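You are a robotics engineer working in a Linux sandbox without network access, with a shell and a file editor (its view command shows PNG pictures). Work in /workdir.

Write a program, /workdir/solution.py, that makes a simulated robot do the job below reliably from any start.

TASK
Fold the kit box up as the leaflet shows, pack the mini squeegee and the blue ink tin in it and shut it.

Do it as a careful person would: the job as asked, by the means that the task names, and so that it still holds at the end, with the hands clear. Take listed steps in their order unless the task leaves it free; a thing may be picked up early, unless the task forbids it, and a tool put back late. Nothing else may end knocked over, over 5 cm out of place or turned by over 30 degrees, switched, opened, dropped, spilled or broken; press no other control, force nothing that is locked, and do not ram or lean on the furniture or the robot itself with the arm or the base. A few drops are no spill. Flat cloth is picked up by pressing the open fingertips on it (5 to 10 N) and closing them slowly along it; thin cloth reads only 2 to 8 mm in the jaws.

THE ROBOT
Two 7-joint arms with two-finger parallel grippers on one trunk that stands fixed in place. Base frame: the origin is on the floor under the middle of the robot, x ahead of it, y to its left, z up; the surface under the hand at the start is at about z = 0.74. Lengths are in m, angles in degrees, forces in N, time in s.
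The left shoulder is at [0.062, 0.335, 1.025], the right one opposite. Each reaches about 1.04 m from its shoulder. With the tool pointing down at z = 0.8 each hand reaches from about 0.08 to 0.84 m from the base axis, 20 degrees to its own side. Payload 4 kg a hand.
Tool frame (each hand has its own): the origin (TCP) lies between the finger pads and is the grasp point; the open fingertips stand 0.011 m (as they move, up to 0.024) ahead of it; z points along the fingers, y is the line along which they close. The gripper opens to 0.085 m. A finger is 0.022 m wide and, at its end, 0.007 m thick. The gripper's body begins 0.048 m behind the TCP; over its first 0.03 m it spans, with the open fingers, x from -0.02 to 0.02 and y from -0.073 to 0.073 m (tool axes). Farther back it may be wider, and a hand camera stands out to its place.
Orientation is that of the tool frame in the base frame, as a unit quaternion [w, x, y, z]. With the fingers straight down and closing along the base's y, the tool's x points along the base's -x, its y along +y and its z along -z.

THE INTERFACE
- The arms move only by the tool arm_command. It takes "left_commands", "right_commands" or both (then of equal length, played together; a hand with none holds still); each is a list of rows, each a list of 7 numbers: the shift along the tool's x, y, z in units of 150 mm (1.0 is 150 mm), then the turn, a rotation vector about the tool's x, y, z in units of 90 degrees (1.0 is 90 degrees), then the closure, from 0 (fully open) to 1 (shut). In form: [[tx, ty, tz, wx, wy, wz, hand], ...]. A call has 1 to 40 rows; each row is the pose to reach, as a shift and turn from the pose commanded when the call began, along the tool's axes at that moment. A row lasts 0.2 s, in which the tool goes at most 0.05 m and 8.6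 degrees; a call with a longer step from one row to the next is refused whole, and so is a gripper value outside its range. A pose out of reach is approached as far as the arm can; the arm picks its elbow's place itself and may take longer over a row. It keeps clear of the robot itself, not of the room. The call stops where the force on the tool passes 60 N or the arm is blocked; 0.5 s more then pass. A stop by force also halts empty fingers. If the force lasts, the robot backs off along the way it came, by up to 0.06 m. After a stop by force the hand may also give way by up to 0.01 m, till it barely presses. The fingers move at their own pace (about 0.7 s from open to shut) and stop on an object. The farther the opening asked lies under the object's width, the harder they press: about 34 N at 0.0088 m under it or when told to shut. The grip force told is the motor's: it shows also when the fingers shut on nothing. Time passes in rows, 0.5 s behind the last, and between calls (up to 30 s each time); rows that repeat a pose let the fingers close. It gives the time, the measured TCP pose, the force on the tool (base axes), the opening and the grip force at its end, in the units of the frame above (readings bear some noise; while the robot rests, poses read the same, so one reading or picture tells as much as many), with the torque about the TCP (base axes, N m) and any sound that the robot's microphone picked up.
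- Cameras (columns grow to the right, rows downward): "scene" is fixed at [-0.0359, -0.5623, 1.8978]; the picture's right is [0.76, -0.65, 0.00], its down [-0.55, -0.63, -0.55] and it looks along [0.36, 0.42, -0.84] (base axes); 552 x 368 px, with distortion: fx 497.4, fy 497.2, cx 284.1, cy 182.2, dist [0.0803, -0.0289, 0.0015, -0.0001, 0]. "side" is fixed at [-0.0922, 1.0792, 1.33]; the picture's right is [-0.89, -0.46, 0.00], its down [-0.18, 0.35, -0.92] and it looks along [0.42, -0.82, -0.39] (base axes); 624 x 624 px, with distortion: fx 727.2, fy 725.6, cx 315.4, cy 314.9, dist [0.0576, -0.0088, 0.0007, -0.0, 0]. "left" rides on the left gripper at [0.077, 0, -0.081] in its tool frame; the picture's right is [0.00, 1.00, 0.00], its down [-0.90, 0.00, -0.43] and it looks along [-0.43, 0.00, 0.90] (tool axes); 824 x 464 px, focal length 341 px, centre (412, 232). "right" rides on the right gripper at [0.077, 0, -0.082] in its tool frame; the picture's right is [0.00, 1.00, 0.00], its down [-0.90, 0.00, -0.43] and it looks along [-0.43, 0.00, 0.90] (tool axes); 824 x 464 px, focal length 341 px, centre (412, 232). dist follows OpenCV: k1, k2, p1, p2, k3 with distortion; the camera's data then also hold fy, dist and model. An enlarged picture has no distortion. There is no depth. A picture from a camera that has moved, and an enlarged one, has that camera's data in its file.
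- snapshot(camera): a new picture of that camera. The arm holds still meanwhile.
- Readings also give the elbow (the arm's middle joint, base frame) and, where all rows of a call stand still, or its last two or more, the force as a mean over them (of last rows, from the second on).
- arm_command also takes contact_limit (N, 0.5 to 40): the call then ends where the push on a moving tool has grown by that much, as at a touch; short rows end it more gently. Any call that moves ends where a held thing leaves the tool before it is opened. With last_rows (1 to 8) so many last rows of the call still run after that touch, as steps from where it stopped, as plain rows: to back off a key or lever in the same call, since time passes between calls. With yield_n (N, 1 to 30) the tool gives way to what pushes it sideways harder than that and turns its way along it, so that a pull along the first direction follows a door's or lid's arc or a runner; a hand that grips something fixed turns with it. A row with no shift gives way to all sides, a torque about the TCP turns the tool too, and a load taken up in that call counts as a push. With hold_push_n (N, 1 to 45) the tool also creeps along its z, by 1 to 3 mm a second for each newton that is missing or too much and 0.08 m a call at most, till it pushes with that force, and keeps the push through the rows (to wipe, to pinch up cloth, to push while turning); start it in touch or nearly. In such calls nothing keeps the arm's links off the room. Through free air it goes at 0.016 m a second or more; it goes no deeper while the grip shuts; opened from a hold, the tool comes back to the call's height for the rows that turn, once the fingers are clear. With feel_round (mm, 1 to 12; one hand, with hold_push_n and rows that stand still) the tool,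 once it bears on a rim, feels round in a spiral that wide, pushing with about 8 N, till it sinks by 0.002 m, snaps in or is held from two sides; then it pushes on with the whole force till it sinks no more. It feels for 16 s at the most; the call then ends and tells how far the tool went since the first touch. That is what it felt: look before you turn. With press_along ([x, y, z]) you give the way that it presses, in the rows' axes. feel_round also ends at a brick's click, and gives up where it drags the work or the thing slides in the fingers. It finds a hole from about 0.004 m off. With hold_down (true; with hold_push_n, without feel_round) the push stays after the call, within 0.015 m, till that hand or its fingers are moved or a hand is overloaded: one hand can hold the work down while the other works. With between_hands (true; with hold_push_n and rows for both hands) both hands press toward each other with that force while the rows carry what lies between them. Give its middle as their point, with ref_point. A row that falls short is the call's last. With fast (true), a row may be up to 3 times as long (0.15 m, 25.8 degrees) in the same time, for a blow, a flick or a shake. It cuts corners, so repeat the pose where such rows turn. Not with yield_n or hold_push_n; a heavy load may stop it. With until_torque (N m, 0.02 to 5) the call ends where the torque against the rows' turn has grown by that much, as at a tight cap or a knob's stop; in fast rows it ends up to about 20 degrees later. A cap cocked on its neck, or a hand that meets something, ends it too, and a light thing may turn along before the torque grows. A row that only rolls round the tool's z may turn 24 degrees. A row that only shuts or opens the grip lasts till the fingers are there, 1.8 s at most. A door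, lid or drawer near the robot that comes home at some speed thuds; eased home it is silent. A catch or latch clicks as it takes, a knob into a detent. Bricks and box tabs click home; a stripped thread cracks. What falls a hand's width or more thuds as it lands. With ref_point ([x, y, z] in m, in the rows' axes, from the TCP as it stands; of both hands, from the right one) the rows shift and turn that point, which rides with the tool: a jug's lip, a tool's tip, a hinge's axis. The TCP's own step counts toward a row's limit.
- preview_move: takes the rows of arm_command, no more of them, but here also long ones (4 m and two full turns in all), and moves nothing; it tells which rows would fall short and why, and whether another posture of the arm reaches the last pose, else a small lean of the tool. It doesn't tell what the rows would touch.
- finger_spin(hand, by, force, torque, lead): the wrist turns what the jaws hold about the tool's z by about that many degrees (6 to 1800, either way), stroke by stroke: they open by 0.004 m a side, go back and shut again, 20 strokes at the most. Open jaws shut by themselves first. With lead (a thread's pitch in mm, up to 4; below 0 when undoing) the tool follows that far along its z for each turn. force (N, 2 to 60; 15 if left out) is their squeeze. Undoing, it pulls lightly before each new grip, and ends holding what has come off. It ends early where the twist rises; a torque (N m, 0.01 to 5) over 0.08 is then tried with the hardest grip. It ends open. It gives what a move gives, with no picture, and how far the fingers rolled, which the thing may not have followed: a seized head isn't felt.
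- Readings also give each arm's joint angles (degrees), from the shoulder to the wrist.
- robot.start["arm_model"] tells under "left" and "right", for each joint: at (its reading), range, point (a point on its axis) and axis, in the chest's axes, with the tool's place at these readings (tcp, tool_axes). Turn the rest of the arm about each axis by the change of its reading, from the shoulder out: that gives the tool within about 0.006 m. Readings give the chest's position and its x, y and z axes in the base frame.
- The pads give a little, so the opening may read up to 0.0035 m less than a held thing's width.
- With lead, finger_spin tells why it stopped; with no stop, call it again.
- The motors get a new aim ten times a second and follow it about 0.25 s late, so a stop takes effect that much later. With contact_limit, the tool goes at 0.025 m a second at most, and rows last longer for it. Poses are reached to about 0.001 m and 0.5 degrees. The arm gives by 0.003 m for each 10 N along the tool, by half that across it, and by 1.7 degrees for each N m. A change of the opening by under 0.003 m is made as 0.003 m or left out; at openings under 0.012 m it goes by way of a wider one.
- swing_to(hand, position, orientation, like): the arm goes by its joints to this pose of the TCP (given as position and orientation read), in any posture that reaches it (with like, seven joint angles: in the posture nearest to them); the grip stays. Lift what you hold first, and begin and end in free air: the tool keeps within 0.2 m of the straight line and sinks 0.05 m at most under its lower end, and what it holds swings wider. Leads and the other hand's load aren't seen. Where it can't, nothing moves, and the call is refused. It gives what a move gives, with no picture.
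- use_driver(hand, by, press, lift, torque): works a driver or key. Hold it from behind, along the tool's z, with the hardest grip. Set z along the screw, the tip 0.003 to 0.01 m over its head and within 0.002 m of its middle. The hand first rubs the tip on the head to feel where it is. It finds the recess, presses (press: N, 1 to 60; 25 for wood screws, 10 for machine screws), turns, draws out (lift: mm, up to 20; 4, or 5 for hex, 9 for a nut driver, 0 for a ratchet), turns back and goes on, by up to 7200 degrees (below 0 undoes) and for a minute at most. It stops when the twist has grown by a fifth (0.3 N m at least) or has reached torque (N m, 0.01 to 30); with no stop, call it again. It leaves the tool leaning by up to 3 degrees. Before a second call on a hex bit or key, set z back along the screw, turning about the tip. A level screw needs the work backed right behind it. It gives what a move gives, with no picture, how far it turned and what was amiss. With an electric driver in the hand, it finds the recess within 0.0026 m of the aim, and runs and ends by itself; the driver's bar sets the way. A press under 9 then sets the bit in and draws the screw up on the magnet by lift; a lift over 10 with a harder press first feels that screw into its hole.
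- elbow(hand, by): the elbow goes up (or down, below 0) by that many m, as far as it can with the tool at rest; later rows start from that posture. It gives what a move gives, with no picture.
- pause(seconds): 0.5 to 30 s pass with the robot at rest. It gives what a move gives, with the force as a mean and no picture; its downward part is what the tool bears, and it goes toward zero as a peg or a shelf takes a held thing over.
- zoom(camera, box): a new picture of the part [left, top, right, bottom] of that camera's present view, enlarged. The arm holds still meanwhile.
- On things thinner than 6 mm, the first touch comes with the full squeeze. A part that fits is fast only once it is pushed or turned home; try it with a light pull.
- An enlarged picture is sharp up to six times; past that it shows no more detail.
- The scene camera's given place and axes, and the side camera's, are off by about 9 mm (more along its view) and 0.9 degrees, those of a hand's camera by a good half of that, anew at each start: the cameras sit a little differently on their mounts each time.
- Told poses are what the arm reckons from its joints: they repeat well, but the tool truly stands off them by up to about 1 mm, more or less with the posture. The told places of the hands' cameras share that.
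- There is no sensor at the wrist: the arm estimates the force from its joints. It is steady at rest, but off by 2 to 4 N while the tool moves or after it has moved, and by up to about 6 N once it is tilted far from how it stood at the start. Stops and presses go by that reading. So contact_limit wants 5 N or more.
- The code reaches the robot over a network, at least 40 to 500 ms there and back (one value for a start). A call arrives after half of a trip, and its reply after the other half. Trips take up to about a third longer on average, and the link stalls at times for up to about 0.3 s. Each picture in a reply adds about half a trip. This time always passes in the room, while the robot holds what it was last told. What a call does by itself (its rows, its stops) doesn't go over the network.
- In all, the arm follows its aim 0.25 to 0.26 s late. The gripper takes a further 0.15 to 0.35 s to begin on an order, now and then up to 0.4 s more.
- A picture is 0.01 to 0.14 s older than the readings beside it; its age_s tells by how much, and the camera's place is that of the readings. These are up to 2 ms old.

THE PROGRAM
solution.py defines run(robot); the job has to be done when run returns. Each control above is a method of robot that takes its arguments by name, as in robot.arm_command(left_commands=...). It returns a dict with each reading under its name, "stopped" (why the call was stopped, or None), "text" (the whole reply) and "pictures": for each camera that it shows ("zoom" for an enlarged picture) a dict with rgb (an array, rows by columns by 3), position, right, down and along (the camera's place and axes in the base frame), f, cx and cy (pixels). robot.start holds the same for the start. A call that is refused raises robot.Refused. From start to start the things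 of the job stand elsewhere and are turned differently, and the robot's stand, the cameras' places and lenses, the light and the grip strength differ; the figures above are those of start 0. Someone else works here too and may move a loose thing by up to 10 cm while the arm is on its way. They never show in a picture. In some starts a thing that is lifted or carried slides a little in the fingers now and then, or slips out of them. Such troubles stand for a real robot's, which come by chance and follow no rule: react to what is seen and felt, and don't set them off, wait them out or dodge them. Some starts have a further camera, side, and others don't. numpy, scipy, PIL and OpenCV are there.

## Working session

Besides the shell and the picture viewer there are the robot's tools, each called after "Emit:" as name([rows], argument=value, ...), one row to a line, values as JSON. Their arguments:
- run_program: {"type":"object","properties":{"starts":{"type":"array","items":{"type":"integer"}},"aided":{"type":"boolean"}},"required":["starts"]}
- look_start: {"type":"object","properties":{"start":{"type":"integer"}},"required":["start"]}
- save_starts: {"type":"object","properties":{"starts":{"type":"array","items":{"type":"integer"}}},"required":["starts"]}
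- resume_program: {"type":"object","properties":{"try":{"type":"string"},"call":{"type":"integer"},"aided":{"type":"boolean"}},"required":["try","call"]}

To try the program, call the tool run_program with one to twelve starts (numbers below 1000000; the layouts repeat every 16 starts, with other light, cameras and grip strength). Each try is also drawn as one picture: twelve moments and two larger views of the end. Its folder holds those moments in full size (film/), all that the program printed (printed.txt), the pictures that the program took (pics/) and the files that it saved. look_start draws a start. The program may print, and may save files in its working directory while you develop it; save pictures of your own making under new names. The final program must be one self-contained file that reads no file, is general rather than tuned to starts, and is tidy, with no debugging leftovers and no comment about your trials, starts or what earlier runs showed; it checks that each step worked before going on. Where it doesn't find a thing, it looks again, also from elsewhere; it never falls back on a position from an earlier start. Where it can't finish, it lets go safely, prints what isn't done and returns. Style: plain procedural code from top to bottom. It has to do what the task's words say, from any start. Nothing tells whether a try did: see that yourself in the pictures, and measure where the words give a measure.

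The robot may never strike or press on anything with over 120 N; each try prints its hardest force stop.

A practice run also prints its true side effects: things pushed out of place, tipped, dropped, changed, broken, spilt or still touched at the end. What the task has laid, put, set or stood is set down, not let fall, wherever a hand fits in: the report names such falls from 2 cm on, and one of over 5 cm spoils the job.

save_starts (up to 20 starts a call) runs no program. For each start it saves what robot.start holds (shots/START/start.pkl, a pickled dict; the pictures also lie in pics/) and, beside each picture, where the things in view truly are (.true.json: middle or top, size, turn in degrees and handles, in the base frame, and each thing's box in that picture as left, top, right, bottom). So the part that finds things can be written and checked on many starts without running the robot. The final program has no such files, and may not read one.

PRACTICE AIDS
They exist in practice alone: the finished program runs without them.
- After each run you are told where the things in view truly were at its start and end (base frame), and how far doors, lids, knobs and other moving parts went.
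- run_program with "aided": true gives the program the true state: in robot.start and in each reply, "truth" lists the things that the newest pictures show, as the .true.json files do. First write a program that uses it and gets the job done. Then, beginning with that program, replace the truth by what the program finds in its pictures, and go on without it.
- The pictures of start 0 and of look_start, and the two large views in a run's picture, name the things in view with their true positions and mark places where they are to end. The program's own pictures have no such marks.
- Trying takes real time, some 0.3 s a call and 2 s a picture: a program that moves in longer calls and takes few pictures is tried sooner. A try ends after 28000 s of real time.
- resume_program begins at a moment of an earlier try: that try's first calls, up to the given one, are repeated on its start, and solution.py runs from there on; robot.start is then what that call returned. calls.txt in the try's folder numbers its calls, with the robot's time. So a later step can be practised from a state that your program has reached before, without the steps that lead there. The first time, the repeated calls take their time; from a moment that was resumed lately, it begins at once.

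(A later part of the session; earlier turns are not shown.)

Emit:
run_program(starts=[12], aided=true)

```text
start 12: the program ran to its end; ended at 302 s after 124 calls; force stops 0; side effects: kit is still touched; picture: runs/018_start12/film.png
truly, at the start (base frame, m): kit box middle [0.476, 0.139, 0.741], turned -8.0 degrees; mini squeegee middle [0.454, -0.241, 0.748], turned -89.0 degrees; kit box inside top [0.477, 0.141, 0.743], turned -8.0 degrees; blue ink tin middle [0.452, -0.135, 0.748], turned -110.0 degrees; kit box back wall middle [0.49, 0.239, 0.741], turned to -0.0 degrees (shut 90.0, open 0.0); kit box lid middle [0.503, 0.334, 0.741], turned to 0.0 degrees (shut 90.0, open 0.0); kit box left back ear middle [0.375, 0.251, 0.741], turned to 0.0 degrees (shut 90.0, open 0.0); kit box right back ear middle [0.604, 0.221, 0.741], turned to 0.0 degrees (shut 90.0, open 0.0); kit box left lid wing middle [0.4, 0.351, 0.741], turned to 0.0 degrees (shut 90.0, open 0.0); kit box right lid wing middle [0.606, 0.323, 0.741], turned to 0.0 degrees (shut 90.0, open 0.0); kit box left side middle [0.362, 0.155, 0.741], turned to -0.0 degrees (shut 90.0, open 0.0); kit box right side middle [0.591, 0.124, 0.741], turned to -0.0 degrees (shut 90.0, open 0.0); kit box lid flap middle [0.515, 0.424, 0.741], turned to -0.0 degrees (shut 90.0, open 0.0); kit box front wall middle [0.463, 0.039, 0.741], turned to -0.0 degrees (shut 90.0, open 0.0); kit box inner wall middle [0.454, -0.024, 0.741], turned to -0.0 degrees (shut 90.0, open 0.0); kit box left front ear middle [0.349, 0.058, 0.741], turned to -0.0 degrees (shut 90.0, open 0.0)
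truly, at the end (base frame, m): kit box middle [0.462, 0.146, 0.741], turned -8.0 degrees; mini squeegee middle [0.454, -0.241, 0.748], turned -89.0 degrees; kit box inside top [0.462, 0.148, 0.743], turned -8.0 degrees; blue ink tin middle [0.452, -0.135, 0.748], turned -110.0 degrees; kit box back wall middle [0.476, 0.246, 0.742], turned to 0.5 degrees (shut 90.0, open 0.0); kit box inner wall middle [0.45, 0.065, 0.807], turned to 60.5 degrees (shut 90.0, open 0.0); kit box left back ear middle [0.414, 0.218, 0.77], turned to 96.9 degrees (shut 90.0, open 0.0); kit box wall top middle [0.446, 0.039, 0.79], turned to 40.7 degrees (shut 90.0, open 0.0); kit box front wall middle [0.449, 0.057, 0.764], turned to 51.3 degrees (shut 90.0, open 0.0); kit box left side middle [0.376, 0.158, 0.771], turned to 90.5 degrees (shut 90.0, open 0.0); kit box right side middle [0.551, 0.133, 0.77], turned to 83.4 degrees (shut 90.0, open 0.0); kit box left front ear middle [0.396, 0.086, 0.77], turned to 89.2 degrees (shut 90.0, open 0.0); kit box right back ear middle [0.58, 0.223, 0.768], turned to -33.8 degrees (shut 90.0, open 0.0); kit box right front ear middle [0.553, 0.039, 0.768], turned to -33.5 degrees (shut 90.0, open 0.0); kit box lid middle [0.489, 0.34, 0.742], turned to -0.4 degrees (shut 90.0, open 0.0); kit box left lid wing middle [0.387, 0.358, 0.742], turned to 0.3 degrees (shut 90.0, open 0.0)
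truly, parts that move: kit box back wall turns from 90 (shut) to 0 (open) degrees: -0 at the start, -5.5 to 1.9 on the way, 0.5 at the end; kit box lid turns from 90 (shut) to 0 (open) degrees: 0 at the start, -0.6 to 3.9 on the way, -0.4 at the end; kit box left back ear turns from 90 (shut) to 0 (open) degrees: 0 at the start, -66.2 to 162.7 on the way, 96.9 at the end; kit box right back ear turns from 90 (shut) to 0 (open) degrees: 0 at the start, -69.7 to 23.7 on the way, -33.8 at the end; kit box left lid wing turns from 90 (shut) to 0 (open) degrees: 0 at the start, 0 to 0.4 on the way, 0.3 at the end; kit box right lid wing turns from 90 (shut) to 0 (open) degrees: 0 at the start, 0 to 0.4 on the way, 0.4 at the end; kit box left side turns from 90 (shut) to 0 (open) degrees: -0 at the start, -0 to 157.2 on the way, 90.5 at the end; kit box right side turns from 90 (shut) to 0 (open) degrees: -0 at the start, -0 to 158.3 on the way, 83.4 at the end
89 rbe=-34 rfe=-25 rs=95 [461.8 142.3] -7.7 tilt 0
   >> 204.8 ['stops so far: 1']
   >> 209.7 ['stops so far: 1']
   held t=220 lbe=97 lfe=159 ls=91 rbe=-34 rfe=-25 rs=95 [461.8 143.3] -7.7 tilt 0
   >> 224.6 ['stops so far: 1']
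   ear t=225 lbe=97 lfe=95 ls=90 rbe=-34 rfe=-25 rs=95 [461.8 143.3] -7.7 tilt 0
   >> 229.6 ['stops so far: 1']
   >> 232.3 ['stops so far: 1']
   >> 233.9 ['stops so far: 1']
   touch z 0.6 edge -1.9 lag 6.1 [ 1.  -6.8  2.6]
   >> 236.1 ['stops so far: 1']
   stage1 edge -0.7 [ 0.6 -9.3  2.8]
   >> 241.7 ['stops so far: 1']
   up [   0.2 -153.5   54.1] [-1.5 -6.5  7.1]
   >> 243.2 ['stops so far: 1']
   inner t=243 fw=4 iw=57 lbe=97 lfe=95 ls=90 rbe=-34 rfe=-25 rs=95 wt=23 [462.2 145.3] -7.6 tilt 0
   >> 244.6 ['stops so far: 1']
   >> 246.3 ['stops so far: 1']
   >> 248.0 ['stops so far: 1']
   >> 249.6 ['stops so far: 1']
   >> 251.3 ['stops so far: 1']
   >> 253.1 ['stops so far: 1']
   grip 0.0027 [ 0.2 -2.3  0.1]
   >> 257.5 ['stops so far: 1']
   up [ 0.6 -4.5 -3. ]
   front t=263 bw=2 fw=86 lbe=97 lfe=95 ls=90 rbe=-34 rfe=-51 rs=84 wt=4 [462.2 146. ] -7.8 tilt 2
   >> 266.1 ['stops so far: 1']
   >> 267.9 ['stops so far: 1']
   >> 269.8 ['stops so far: 1']
   free t=270 fw=47 iw=18 lbe=97 lfe=95 ls=90 rbe=-34 rfe=-34 rs=84 wt=10 [462.3 146.3] -7.7 tilt 0
   >> 273.8 ['stops so far: 1']
   >> 278.9 ['stops so far: 1']
   over [-0.2 -4.5  5.9]
   over t=279 fw=89 iw=53 lbe=97 lfe=95 ls=90 rbe=-34 rfe=-55 rs=84 wt=36 [462.3 146.3] -7.7 tilt 0
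   >> 282.6 ['stops so far: 1']
   pinch [ 0.7 -6.5  2.1] 0.0464
   pinch t=283 fw=88 iw=50 lbe=97 lfe=95 ls=90 rbe=-34 rfe=-55 rs=84 wt=52 [462.4 146.3] -7.6 tilt 0
   >> 287.8 ['stops so far: 1']
   roll [0.1 3.  1.6] 0.0265 2.6
   roll t=288 fw=87 iw=71 lbe=97 lfe=90 ls=91 rbe=-34 rfe=-58 rs=84 wt=74 [462.4 146.6] -7.6 tilt 0
   >> 291.2 ['stops so far: 1']
   roll [0.5 1.8 4.2] 0.014 3.0
   roll t=291 fw=89 iw=97 lbe=97 lfe=90 ls=91 rbe=-34 rfe=-56 rs=84 wt=74 [462.1 146.3] -7.9 tilt 0
   >> 293.5 ['stops so far: 1']
   roll [0.6 5.2 2. ] 0.0137 14.1
   roll t=294 fw=89 iw=97 lbe=97 lfe=90 ls=91 rbe=-34 rfe=-57 rs=84 wt=74 [462.  146.1] -8.0 tilt 0
   >> 296.3 ['stops so far: 1']
   squeeze [-0.4  3.1  4.5] 0.0121 17.4
   squeeze t=296 fw=90 iw=105 lbe=97 lfe=90 ls=91 rbe=-34 rfe=-58 rs=84 wt=70 [461.8 146. ] -8.0 tilt 0
   >> 299.1 ['stops so far: 1']
   >> 300.3 ['stops so far: 1']
   open t=300 fw=51 iw=60 lbe=97 lfe=89 ls=90 rbe=-34 rfe=-34 rs=83 wt=41 [461.8 146. ] -8.0 tilt 0
```

```bash
cd /workdir && cat lib.py
```

```text
import numpy as np, cv2, pickle
from scipy.spatial.transform import Rotation as Rot
S={}
np.set_printoptions(suppress=True,precision=1,linewidth=200)
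LOG=open('log.txt','w')
def unit(v):
    v=np.array(v,float); return v/np.linalg.norm(v)
def cs(a): return np.cos(np.radians(a))
def sn(a): return np.sin(np.radians(a))
def R_of(q): return Rot.from_quat([q[1],q[2],q[3],q[0]]).as_matrix()
def rot(axis,deg): return Rot.from_rotvec(unit(axis)*np.radians(deg)).as_matrix()
def begin(robot):
    S['robot']=robot; S['r']=robot.start; S['cmd']={}; S['grip']={}; S['held']={h for h in ('left','right') if robot.start[h+'_contact_force'][2]>10}
    for h in ('left','right'):
        sync(h); g=float(np.clip(1-robot.start[h+'_gripper_width']/0.085,0,1))
        S['grip'][h]=1.0 if g>0.95 else 0.0 if g<0.03 else g
def meas(h): return np.array(S['r'][h+'_position'])*1000,R_of(S['r'][h+'_orientation'])
def sync(h): S['cmd'][h]=meas(h)
def frame(z,x):
    z=unit(z); x=unit(np.array(x,float)-z*np.dot(x,z)); return np.c_[x,np.cross(z,x),z]
def dense(start,way,step,turn):
    out=[];p0,R0=start
    for p,R,g in way:
        w=Rot.from_matrix(R0.T@R).as_rotvec()
        n=max(1,int(np.ceil(max(np.linalg.norm(p-p0)/step,np.degrees(np.linalg.norm(w))/turn))))
        out+=[(p0+(p-p0)*k/n,R0@Rot.from_rotvec(w*k/n).as_matrix(),g) for k in range(1,n+1)]
        p0,R0=p,R
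    return out
def rows_of(h,path):
    p0,R0=S['cmd'][h]
    return [[float(x) for x in (*(R0.T@(p-p0)/150),*(Rot.from_matrix(R0.T@R).as_rotvec()/(np.pi/2)),g)] for p,R,g in path]
def move(ways,step=40,turn=8,soft=False,**kw):
    paths={h:dense(S['cmd'][h],w,step,turn) for h,w in ways.items()}
    n=max(len(p) for p in paths.values())
    for h in paths: paths[h]+=[paths[h][-1]]*(n-len(paths[h]))
    for i in range(0,n,40):
        S['r']=r=S['robot'].arm_command(**{h+'_commands':rows_of(h,p[i:i+40]) for h,p in paths.items()},**kw)
        ex=extra(r)
        if ex: print('   >>',r['t'],ex)
        for h,p in paths.items():
            q=p[i:i+40][-1]; S['cmd'][h]=q[:2]; S['grip'][h]=q[2]
            err=np.linalg.norm(meas(h)[0]-q[0])
            print(r['t'],h,inbox(meas(h)[0]) if 'B' in S else '',round(err,1),Fb(h) if 'B' in S else '',r[h+'_gripper_width'],np.array(r[h+'_joint angles']),r['stopped'],file=LOG,flush=True)
            if r['stopped'] or any('reach' in e or 'short' in e for e in ex) or 'hold_push_n' in kw: sync(h)
            elif err>5 and not soft: print('   !! off',r['t'],h,round(err,1),Fb(h))
        if r['stopped']: return r['stopped']
def extra(r): return [l[:200] for l in r['text'].split('\n') if not l.startswith(('t:','left_','right_','chest','left joints allow','right joints allow','stopped in row'))]
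def setbox(c,yaw):
    S['c']=np.array([c[0],c[1],740.]); S['B']=rot([0,0,1],yaw)
    S['F'],S['K']=('right','left') if cs(yaw)>0 else ('left','right')
def P(u,v,w): return S['c']+S['B']@np.array([u,v,w])
def Dn(u,v,w): return S['B']@np.array([u,v,w],float)
def inbox(p): return S['B'].T@(p-S['c'])
def tipz(w): return 23.5-56.8+np.sqrt(57**2-(w/2-5)**2)
def aim(az,lu=0,lv=0):
    z=-unit([np.tan(np.radians(lu)),np.tan(np.radians(lv)),1])
    return S['B']@frame(z,[cs(az),sn(az),0])
def pose(p,R,w=0,y=0,x=0):
    return (P(*p)-R@np.array([x,y,tipz(w)]),R,float(np.clip(1-w/85,0,1)))
def where(h,w=0,y=0,x=0):
    p,R=meas(h); return inbox(p+R@np.array([x,y,tipz(w)]))
def Fb(h): return S['B'].T@np.array(S['r'][h+'_contact_force'])
DOWN=np.diag([1.,-1,-1])
def split(h,R):
    ax=np.cross([0,0,-1.],R[:,2]); n=np.linalg.norm(ax)
    sw=ax/n*np.arctan2(n,-R[2,2]) if n>1e-9 else np.zeros(3)
    x=Rot.from_rotvec(-sw).apply(R[:,0]); a=np.degrees(np.arctan2(x[1],x[0]))
    lo=135 if h=='left' else -135
    return sw,(a-lo)%360+lo
def travel_way(h,goal,top=130):
    p0,R0=S['cmd'][h]; p1,R1,g=goal
    z=740+top+24
    a=np.r_[p0[:2],max(z,p0[2])]; b=np.r_[p1[:2],max(z,p1[2])]
    (s0,a0),(s1,a1)=split(h,R0),split(h,R1)
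    n=int(np.ceil(max(np.linalg.norm(b-a)/40,(abs(a1-a0)+np.degrees(np.linalg.norm(s1-s0)))/8,3)))
    way=[(a,R0,S['grip'][h])]
    for k in np.arange(1,n+1)/n:
        way.append((a+(b-a)*k,Rot.from_rotvec(s0+(s1-s0)*k).as_matrix()@rot([0,0,1],a0+(a1-a0)*k)@DOWN,g))
    return way+[goal]
def let_go(h):
    p,R=S['cmd'][h]
    for _ in range(2):
        if not move({h:[(S['cmd'][h][0]+[0,0,30],R,S['grip'][h])]},soft=True): break
    sync(h); S['held'].discard(h)
def travel(goals,top=130):
    for h in goals:
        if h in S['held']: let_go(h)
        elif np.linalg.norm(meas(h)[0]-S['cmd'][h][0])>2.5: sync(h)
    for _ in range(3):
        stop=move({h:travel_way(h,g,top) for h,g in goals.items()})
        if not stop or 'left the tool' not in stop: return stop
def hold(h,u,v,R,w,F=40,z=3,top=130):
    travel({h:pose((u,v,z+18),R,w)},top)
    move({h:[pose((u,v,z-6),R,w)]},step=3,contact_limit=6)
    p,R=S['cmd'][h]
    move({h:[(p,R,S['grip'][h])]*5},hold_push_n=F,hold_down=True,press_along=[float(x) for x in R.T@np.array([0,0,-1.])])
    S['held'].add(h); print('hold',h,where(h,w),Fb(h))
def wait(t): S['r']=S['robot'].pause(seconds=t)
def park(h,top=130):
    s=-1 if h==S['F'] else 1
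    return pose((0,s*230+(40 if s>0 else 0),220),aim(-s*90,0,s*20),85)
PIV={'':(0,0),' left side':(-86.4,0),' right side':(86.4,0),' front wall':(0,-71.6),' back wall':(0,71.6)}
def look(tag,*cams,quiet=False):
    t={}
    for cam in cams:
        r=S['robot'].snapshot(camera=cam); x=r['truth']
        t.update({y['name']:y for y in (x['things'] if isinstance(x,dict) else x)})
    A=[];Q=[]
    piv=dict(PIV)
    if abs(t.get('kit box back wall',{}).get('now',9))<2:
        piv[' lid']=(0,129.6)
        if abs(t.get('kit box lid',{}).get('now',9))<2: piv[' lid flap']=(0,262.6); piv[' left lid wing']=(-82,196.3); piv[' right lid wing']=(82,196.3)
    for n,q in piv.items():
        if 'kit box'+n in t: A.append(np.array(t['kit box'+n]['pivot' if n else 'centre'][:2])*1000); Q.append(q)
    if len(A)>=3:
        A=np.array(A);Q=np.array(Q,float);a=A-A.mean(0);q=Q-Q.mean(0)
        yaw=np.degrees(np.arctan2((q[:,0]*a[:,1]-q[:,1]*a[:,0]).sum(),(q*a).sum()))
        setbox(A.mean(0)-rot([0,0,1],yaw)[:2,:2]@Q.mean(0),yaw)
    S['truth']=t
    if not quiet: print('  ',tag,'t=%.0f'%S['r']['t'],' '.join('%s=%.0f'%(''.join(w[0] for w in n[8:].split()) if n[8:] not in('lid',) else 'lid',x['now']) for n,x in sorted(t.items()) if 'now' in x and abs(x['now'])>1.5),S['c'][:2],round(np.degrees(np.arctan2(S['B'][1,0],S['B'][0,0])),1),'tilt',t.get('kit box',{}).get('tilt'))
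def project(cam,p):
    d=np.atleast_2d(p)-cam['position']; x=d@cam['right']/(d@cam['along']); y=d@cam['down']/(d@cam['along'])
    return np.c_[cam['cx']+cam['f']*x,cam['cy']+cam['f']*y]
def closeup(cam,at,half=30):
    p,R=meas(cam)
    c=dict(position=p+R@np.array([77,0,-81]),right=R@[0,1,0],down=R@[-0.9023,0,-0.431],along=R@[-0.431,0,0.9023],f=341,cx=412,cy=232)
    x,y=project(c,P(*at))[0]; h=min(400,half*341/((P(*at)-c['position'])@c['along']))
    x=np.clip(x,h,824-h); y=np.clip(y,h*0.563,464-h*0.563)
    r=S['robot'].zoom(camera=cam,box=[int(x-h),int(y-h*0.563),int(x+h),int(y+h*0.563)])
    if 'truth' in r: return {x['name'][8:]:x['now'] for x in r['truth'] if abs(x.get('now',0))>0.5}
```

```bash
cd /workdir && cat steps.py e1.py && cat runs/018_start12/printed.txt | head -120
```

```text
def other(h): return 'left' if h=='right' else 'right'
def lift_edge(h,hinge,out,length,R,w,upto=70,top=130,first=24):
    hinge=np.array(hinge,float); out=np.array(out,float)
    y=np.sign(R[:,1]@Dn(*out,0))*w/2
    f=lambda d,z: pose((*(hinge+out*d),z),R,w,y)
    d_of=lambda: (where(h,w,y)[:2]-hinge)@out
    travel({h:f(length+5,14)},top)
    move({h:[f(length+5,-6)]},step=2,contact_limit=6)
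    z=where(h,w,y)[2]-0.3; F0=Fb(h)[:2]@out
    move({h:[f(length+3,z),f(length-6.5,z)]},step=4,soft=True)
    e=d_of()-length; push=Fb(h)[:2]@out
    lag=np.clip((6.5+e)*9/max(push,1),6,11)
    print('   touch z %.1f edge %.1f lag %.1f'%(z,e,lag),Fb(h))
    move({h:[f(e+(length-lag)*cs(a),z+length*sn(a)) for a in np.linspace(0,first,7)]},step=7,soft=True)
    print('   stage1 edge %.1f'%(d_of()-length*cs(first)),Fb(h))
    e=np.clip(d_of()-length*cs(first),e-1.5,e)
    move({h:[f(length+3,z+length*sn(first-4)),f(length+5,z+1),f(e+length-5,z+1)]+[f(e+(length-np.interp(a,[10,40],[5,3]))*cs(a),z+length*sn(a)-5) for a in range(10,upto+1,5)]},step=7,soft=True)
    print('   up',where(h,w,y),Fb(h))
    return f
def raise_flap(h,hinge,out,length,R,w,final,dwell,r=44,top=130):
    f=lift_edge(h,hinge,out,length,R,w,70,top)
    y=np.sign(R[:,1]@Dn(*out,0))*w/2
    at=lambda b: f(r*cs(b)+1.5*sn(b),1.5+r*sn(b)-1.5*cs(b))
    def angle():
        p=where(h,w,y); d=(p[:2]-hinge)@np.array(out)
        return np.degrees(np.arctan2(p[2]-1.5,d)+np.arcsin(1.5/np.hypot(d,p[2]-1.5)))
    b=final+4
    move({h:[at(b) for b in np.linspace(90,b,int((b-90)/8)+2)]},step=7,soft=True)
    for _ in range(3):
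        print('   cmd %.0f got %.1f'%(b,angle()),Fb(h))
        if angle()>final-1 or Fb(h)[2]>22: break
        b+=min(10,1.8*(final-angle()))
        move({h:[at(b)]},step=3,soft=True)
    wait(dwell); look('held',other(h))
    move({h:[f(r*cs(b)+1.5*sn(b),4+(r+4)*sn(b)-1.5*cs(b)) for b in np.linspace(final,80,6)]+[f(35,55),f(35,90)]},step=15)
def sides(W):
    H=other(W); t=1 if W==S['K'] else -1
    for s in (-1,1):
        hold(H,-s*22,-t*48,aim(t*90,0,-t*40),42)
        look('',H,'scene')
        raise_flap(W,(s*86.4,t*30),(s,0),58.3,aim(t*90,s*4,0),70,151,14)
        look('side',H,'scene')
        if s<0: travel({W:pose((0,t*170,130),aim(t*90,0,0),70)})
def ear(h,s,t,final=150,z=10,r=46):
    R=aim(t*90,0,t*10)
    def f(a,z,gap=0):
        n=np.array([s*cs(a),t*sn(a)]); e=np.array([-s*sn(a),t*cs(a)])
        half=max(abs(n[0])*13.5+abs(n[1])*7.5,abs(n[0])*6.5+abs(n[1])*11)
        return pose((*(np.array([s*87,t*68.3])+e*r+n*(half+1.5+gap)),z),R,0)
    travel({h:f(-40,z+8,14)},100)
    move({h:[f(a,z) for a in np.linspace(-40,final,20)]},step=10)
    wait(10); look('held',other(h))
    move({h:[f(a,z) for a in np.linspace(final,70,8)]+[f(70,100)]},step=15)
def ears(W):
    t=1 if W==S['K'] else -1
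    for s in (1,-1):
        ear(W,s,t); look('ear',other(W),'scene')

def chain(t1,t3,r,off=0):
    t2=(t1+t3)/2
    d=58.3*cs(t1)+6.7*cs(t2)+r*cs(t3)+off*sn(t3); w=1.5+58.3*sn(t1)+6.7*sn(t2)+r*sn(t3)-off*cs(t3)
    return np.array([0,-71.6-d,w])
def hold_between(h):
    t=1 if h==S['K'] else -1
    hold(h,0,t*35,aim(0 if S['B'][0,0]>0 else 180,0,t*35),0,35)
def front_up():
    F,K=S['F'],S['K']; az=0 if S['B'][0,0]>0 else 180
    R=aim(az,0,-4)
    f=lift_edge(F,(0,-133.3),(0,-1),59.5,R,70,70,first=36)
    move({F:[f(10,48),f(3,42)]},step=7)
    look('inner',K)
    g=lambda t1,t3,w: pose(chain(t1,t3,36),aim(az,0,t3-90),w)
    move({F:[pose(chain(0,90,36,1.5),aim(az,0,0),70,np.sign(R[:,1]@Dn(0,-1,0))*35)]})
    for w in (55,40,25,12):
        move({F:[pose(chain(0,90,36,1.5),aim(az,0,0),w,np.sign(R[:,1]@Dn(0,-1,0))*w/2)]*2})
    move({F:[g(0,90,0)]*5})
    print('   grip',S['r'][F+'_gripper_width'],Fb(F))
    move({F:[g(t,90,0) for t in range(5,91,5)]},step=10)
    print('   up',Fb(F)); wait(5)
    look('front',K,'scene')
    move({F:[g(t,90,0) for t in range(85,59,-5)]},step=10)
    p,R,_=g(60,90,0)
    move({F:[(p,R,0.3)]})
    move({F:[(p+[0,0,45],R,0.3)]})
    look('free',K,'scene')
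def roll_over():
    F,K=S['F'],S['K']; az=0 if S['B'][0,0]>0 else 180
    sy=np.sign(aim(az)[:,1]@Dn(0,1,0))
    A=lambda p,tilt,w,dy=0: pose(p,aim(az,0,-tilt),w,sy*(w/2+dy))
    travel({F:A((0,-150,95),30,85,6.5)},130)
    move({F:[A(chain(t1,t3,30,1.5),30,85,np.interp(t3,[140,170],[6.5,0])) for t1,t3 in ((50,75),(62,95),(72,115),(80,135),(85,155),(88,170),(89,180))]},step=7)
    print('   over',Fb(F)); look('over',K,'scene')
    def pinch(t3,tilt,extra=0):
        p=chain(90,t3,30,1.5); p[1]=-64.9+30*sn(t3-90)-1.5*cs(t3-90); p[2]=59.8+30*cs(t3-90)+1.5*sn(t3-90)
        return A(p,tilt,(p[1]+73.1)/cs(tilt)+extra)
    move({F:[pinch(180,30,e) for e in (35,30,25,20,15,10,5,0,0,0)]},step=7)
    print('   pinch',Fb(F),S['r'][F+'_gripper_width']); look('pinch',K,'scene')
    for seq in (((190,29),(200,27),(210,25),(220,22),(230,19),(240,15)),((248,11),(255,6),(262,3)),((270,0),)):
        move({F:[pinch(t3,tilt) for t3,tilt in seq for _ in (0,1)]},step=4,turn=3)
        print('   roll',Fb(F),S['r'][F+'_gripper_width'],S['r'][F+'_gripper_force']); look('roll',K,'scene')
    p,R,g=pinch(270,0)
    move({F:[(p,R,0.93)]*3})
    print('   squeeze',Fb(F),S['r'][F+'_gripper_width'],S['r'][F+'_gripper_force']); look('squeeze',K,'scene')
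    move({F:[(p,R,0.5)]})
    move({F:[(p+[0,0,70],R,0.5)]})
    look('open',K,'scene','side')
def run(robot):
    begin(robot)
    look('start','left','scene')
    F,K=S['F'],S['K']
    travel({'left':pose((0,170,200),aim(90,0,0),70)})
    sides(K)
    ears(K)
    travel({K:pose((0,170,130),aim(90,0,10),0)})
    travel({F:pose((0,-170,130),aim(-90,0,-10),0)})
    hold_between(K)
    look('',K,'scene')
    ears(F)
    front_up()
    roll_over()
   start t=0  [476.4 139.2] -7.6 tilt 0
hold right [ 22.7 -47.5   9.2] [ -3.4 -11.2  39.5]
    t=18  [476.4 139.4] -7.6 tilt 0
   touch z 0.5 edge -1.5 lag 7.4 [-6.1 -1.5  3.2]
   stage1 edge -2.1 [-6.   2.4 -0.2]
   up [-106.3   30.2   50.4] [-4.   1.2  2.6]
   cmd 155 got 146.3 [-5.7 -0.7 12.3]
   cmd 163 got 152.8 [-6.3  0.6 16.7]
   held t=53 lbe=-66 lfe=-66 ls=157 [478.2 141. ] -8.0 tilt 0
   side t=57 lbe=-37 lfe=-37 ls=94 [478.2 141. ] -8.1 tilt 0
hold right [-21.8 -47.1   9.2] [ -3.4 -11.3  39.7]
    t=69 lbe=-37 lfe=-37 ls=94 [478.  140.5] -8.2 tilt 0
   touch z -0.0 edge -1.8 lag 6.0 [ 9.2 -0.1 -0.2]
   stage1 edge -3.2 [8.3 2.1 1. ]
   up [102.9  31.1  49.2] [2.8 1.6 0.4]
   cmd 155 got 144.4 [ 4.4 -0.3 11.2]
   cmd 165 got 149.6 [ 7.4  1.9 14.6]
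   cmd 168 got 151.8 [ 7.6  2.7 14.7]
   held t=104 lbe=-37 lfe=-37 ls=94 rbe=-70 rfe=-70 rs=158 [478.1 142.3] -7.8 tilt 0
   side t=108 lbe=-37 lfe=-37 ls=94 rbe=-39 rfe=-39 rs=94 [478.3 142.4] -7.7 tilt 0
   >> 116.5 ['stops so far: 1']
   held t=127 bw=-5 fw=3 lbe=-37 lfe=-37 ls=93 lid=4 rbe=23 rfe=-39 rs=105 [473.2 141.2] -6.2 tilt 1
   >> 131.9 ['stops so far: 1']
   ear t=132 lbe=-37 lfe=-37 ls=93 rbe=-23 rfe=-39 rs=95 [471.4 156.8] 1.9 tilt 0
   >> 135.7 ['stops so far: 1']
   >> 140.7 ['stops so far: 1']
   held t=151 lbe=163 lfe=-37 ls=90 rbe=-24 rfe=-39 rs=95 [471.6 156.2] 2.1 tilt 0
   >> 155.5 ['stops so far: 1']
   ear t=156 lbe=97 lfe=-37 ls=89 rbe=-24 rfe=-39 rs=95 [471.6 156.2] 2.1 tilt 0
   >> 158.2 ['stops so far: 1']
   >> 159.4 ['stops so far: 1']
   >> 160.4 ['stops so far: 1']
   >> 167.2 ['stops so far: 1']
   >> 172.6 ['stops so far: 1']
   >> 174.9 ['stops so far: 1']
   >> 176.7 ['stops so far: 1']
hold left [-2.6 33.7  3.7] [-4.1  3.5 36.1]
    t=177 lbe=97 lfe=-37 ls=89 rbe=-24 rfe=-39 rs=94 [470.8 149.1] 1.9 tilt 0
   >> 180.8 ['stops so far: 1']
   >> 185.8 ['stops so far: 1']
   !! off 185.8 right 10.4 [ 4.  -5.1  9.3]
   held t=197 lbe=97 lfe=-37 ls=89 rbe=-44 rfe=-40 rs=149 [463.  154.5] -3.8 tilt 0
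   >> 200.6 ['stops so far: 1']
   ear t=201 lbe=97 lfe=-37 ls=89 rbe=-34 rfe=-25 rs=95 [461.8 142.3] -7.7 tilt 0
   >> 204.8 ['stops so far: 1']
   >> 209.7 ['stops so far: 1']
   held t=220 lbe=97 lfe=159 ls=91 rbe=-34 rfe=-25 rs=95 [461.8 143.3] -7.7 tilt 0
   >> 224.6 ['stops so far: 1']
   ear t=225 lbe=97 lfe=95 ls=90 rbe=-34 rfe=-25 rs=95 [461.8 143.3] -7.7 tilt 0
   >> 229.6 ['stops so far: 1']
   >> 232.3 ['stops so far: 1']
   >> 233.9 ['stops so far: 1']
   touch z 0.6 edge -1.9 lag 6.1 [ 1.  -6.8  2.6]
   >> 236.1 ['stops so far: 1']
   stage1 edge -0.7 [ 0.6 -9.3  2.8]
   >> 241.7 ['stops so far: 1']
   up [   0.2 -153.5   54.1] [-1.5 -6.5  7.1]
   >> 243.2 ['stops so far: 1']
   inner t=243 fw=4 iw=57 lbe=97 lfe=95 ls=90 rbe=-34 rfe=-25 rs=95 wt=23 [462.2 145.3] -7.6 tilt 0
   >> 244.6 ['stops so far: 1']
   >> 246.3 ['stops so far: 1']
   >> 248.0 ['stops so far: 1']
   >> 249.6 ['stops so far: 1']
   >> 251.3 ['stops so far: 1']
   >> 253.1 ['stops so far: 1']
   grip 0.0027 [ 0.2 -2.3  0.1]
   >> 257.5 ['stops so far: 1']
   up [ 0.6 -4.5 -3. ]
   front t=263 bw=2 fw=86 lbe=97 lfe=95 ls=90 rbe=-34 rfe=-51 rs=84 wt=4 [462.2 146. ] -7.8 tilt 2
   >> 266.1 ['stops so far: 1']
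   >> 267.9 ['stops so far: 1']
   >> 269.8 ['stops so far: 1']
   free t=270 fw=47 iw=18 lbe=97 lfe=95 ls=90 rbe=-34 rfe=-34 rs=84 wt=10 [462.3 146.3] -7.7 tilt 0
   >> 273.8 ['stops so far: 1']
   >> 278.9 ['stops so far: 1']
   over [-0.2 -4.5  5.9]
   over t=279 fw=89 iw=53 lbe=97 lfe=95 ls=90 rbe=-34 rfe=-55 rs=84 wt=36 [462.3 146.3] -7.7 tilt 0
   >> 282.6 ['stops so far: 1']
   pinch [ 0.7 -6.5  2.1] 0.0464
   pinch t=283 fw=88 iw=50 lbe=97 lfe=95 ls=90 rbe=-34 rfe=-55 rs=84 wt=52 [462.4 146.3] -7.6 tilt 0
   >> 287.8 ['stops so far: 1']
   roll [0.1 3.  1.6] 0.0265 2.6
   roll t=288 fw=87 iw=71 lbe=97 lfe=90 ls=91 rbe=-34 rfe=-58 rs=84 wt=74 [462.4 146.6] -7.6 tilt 0
   >> 291.2 ['stops so far: 1']
   roll [0.5 1.8 4.2] 0.014 3.0
   roll t=291 fw=89 iw=97 lbe=97 lfe=90 ls=91 rbe=-34 rfe=-56 rs=84 wt=74 [462.1 146.3] -7.9 tilt 0
   >> 293.5 ['stops so far: 1']
   roll [0.6 5.2 2. ] 0.0137 14.1
   roll t=294 fw=89 iw=97 lbe=97 lfe=90 ls=91 rbe=-34 rfe=-57 rs=84 wt=74 [462.  146.1] -8.0 tilt 0
   >> 296.3 ['stops so far: 1']
   squeeze [-0.4  3.1  4.5] 0.0121 17.4
   squeeze t=296 fw=90 iw=105 lbe=97 lfe=90 ls=91 rbe=-34 rfe=-58 rs=84 wt=70 [461.8 146. ] -8.0 tilt 0
   >> 299.1 ['stops so far: 1']
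   >> 300.3 ['stops so far: 1']
   open t=300 fw=51 iw=60 lbe=97 lfe=89 ls=90 rbe=-34 rfe=-34 rs=83 wt=41 [461.8 146. ] -8.0 tilt 0
```

```bash
cd /workdir && sed -n 1,200p runs/018_start12/log.txt | awk '$1>100 && $1<135' | cut -c1-220; cat runs/018_start12/calls.txt | sed -n 30,80p | cut -c1-150; ls runs/018_start12/pics | head -80
```

```text
108.0 left [ 86.9  31.4 107.2] 1.4 [ 0.   1.1 -1.4] 0.0706 [ 31.4  45.8  25.1  79.1 -20.2  63.9 -84.8] None
111.1 left [139.3  88.8  41. ] 1.2 [-0.2 -0.1 -0.1] 0.0 [ 15.7  53.3  18.1  76.3 -29.9  56.5 -69.2] None
116.5 left [83.6 75.8 47.3] 50.8 [ 5.8  1.7 -0.4] 0.0 [ 21.1  44.   18.3  96.6 -31.4  39.2 -68. ] stopped in row 21 (left hand): the arm was blocked; the commanded pose is now the measured one
131.9 left [ 47.3 100.5 122.8] 1.6 [1.2 0.3 1.7] 0.0 [ 17.1  35.8  19.4  95.4 -26.4  55.1 -67. ] None
30 75.1 s arm_command
31 77.0 s arm_command
32 79.1 s arm_command
33 84.1 s arm_command
34 87.3 s arm_command
35 88.7 s arm_command
36 89.7 s arm_command
37 104.5 s pause
38 104.7 s snapshot
39 108.0 s arm_command
40 108.3 s snapshot
41 108.8 s snapshot
42 111.1 s arm_command
43 116.5 s arm_command
44 127.3 s pause
45 127.6 s snapshot
46 131.9 s arm_command
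47 132.2 s snapshot
48 132.6 s snapshot
49 135.7 s arm_command
50 140.7 s arm_command
51 151.4 s pause
52 151.7 s snapshot
53 155.5 s arm_command
54 155.8 s snapshot
55 156.2 s snapshot
56 158.2 s arm_command
57 159.4 s arm_command
58 160.4 s arm_command
59 167.2 s arm_command
60 172.6 s arm_command
61 174.9 s arm_command
62 176.7 s arm_command
63 176.9 s snapshot
64 177.4 s snapshot
65 180.8 s arm_command
66 185.8 s arm_command
67 196.6 s pause
68 196.8 s snapshot
69 200.6 s arm_command
70 200.9 s snapshot
71 201.3 s snapshot
72 204.8 s arm_command
73 209.7 s arm_command
74 220.5 s pause
75 220.8 s snapshot
76 224.6 s arm_command
77 224.9 s snapshot
78 225.3 s snapshot
79 229.6 s arm_command
80 232.3 s arm_command
000_left.json
000_left.png
000_right.json
000_right.png
000_scene.json
000_scene.png
000_side.json
000_side.png
001_left.json
001_left.png
002_scene.json
002_scene.png
009_right.json
009_right.png
010_scene.json
010_scene.png
022_right.json
022_right.png
024_right.json
024_right.png
025_scene.json
025_scene.png
033_right.json
033_right.png
034_scene.json
034_scene.png
048_right.json
048_right.png
050_right.json
050_right.png
051_scene.json
051_scene.png
057_right.json
057_right.png
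059_right.json
059_right.png
060_scene.json
060_scene.png
066_right.json
066_right.png
068_right.json
068_right.png
069_scene.json
069_scene.png
079_left.json
079_left.png
080_scene.json
080_scene.png
085_left.json
085_left.png
087_left.json
087_left.png
088_scene.json
088_scene.png
093_left.json
093_left.png
095_left.json
095_left.png
096_scene.json
096_scene.png
104_left.json
104_left.png
114_left.json
114_left.png
115_scene.json
115_scene.png
119_left.json
119_left.png
120_scene.json
120_scene.png
123_left.json
123_left.png
124_scene.json
124_scene.png
126_left.json
126_left.png
127_scene.json
127_scene.png
129_left.json
129_left.png
```

```bash
cd /workdir && cat mont.py; python3 - <<'E'
from PIL import Image
ims=[Image.open(f'runs/018_start12/pics/{n}.png') for n in ('050_right','057_right','059_right','085_left')]
W,H=ims[0].size
m=Image.new('RGB',(W*2,H*2))
for i,im in enumerate(ims): m.paste(im,((i%2)*W,(i//2)*H))
m.save('tmp/a.png')
E
```

```text
import sys,glob,cv2,numpy as np
run=sorted(glob.glob('runs/%03d_*'%int(sys.argv[1])))[0]
pat=sys.argv[2] if len(sys.argv)>2 else 'zoom'
cols=int(sys.argv[3]) if len(sys.argv)>3 else 3
fs=[f for f in sorted(glob.glob(run+'/pics/*.png')) if any(p in f.split('/')[-1] for p in pat.split(',')) and not f.split('/')[-1].startswith('000')] if pat!='film' else sorted(glob.glob(run+'/film/*.png'))
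if len(sys.argv)>4: fs=eval('fs['+sys.argv[4]+']')
W=1500//cols; ims=[]
for f in fs:
    im=cv2.imread(f); H=int(W*im.shape[0]/im.shape[1]); im=cv2.resize(im,(W,H),interpolation=cv2.INTER_AREA)
    cv2.putText(im,f.split('/')[-1][:-4],(3,14),0,0.5,(0,255,255),1); ims.append(im)
rows=[]
for i in range(0,len(ims),cols):
    r=ims[i:i+cols]; H=max(x.shape[0] for x in r)
    r=[np.vstack([x,np.zeros((H-x.shape[0],W,3),np.uint8)]) for x in r]+[np.zeros((H,W,3),np.uint8)]*(cols-len(r))
    rows.append(np.hstack(r))
cv2.imwrite('tmp/a.png',np.vstack(rows)); print(len(fs))
```

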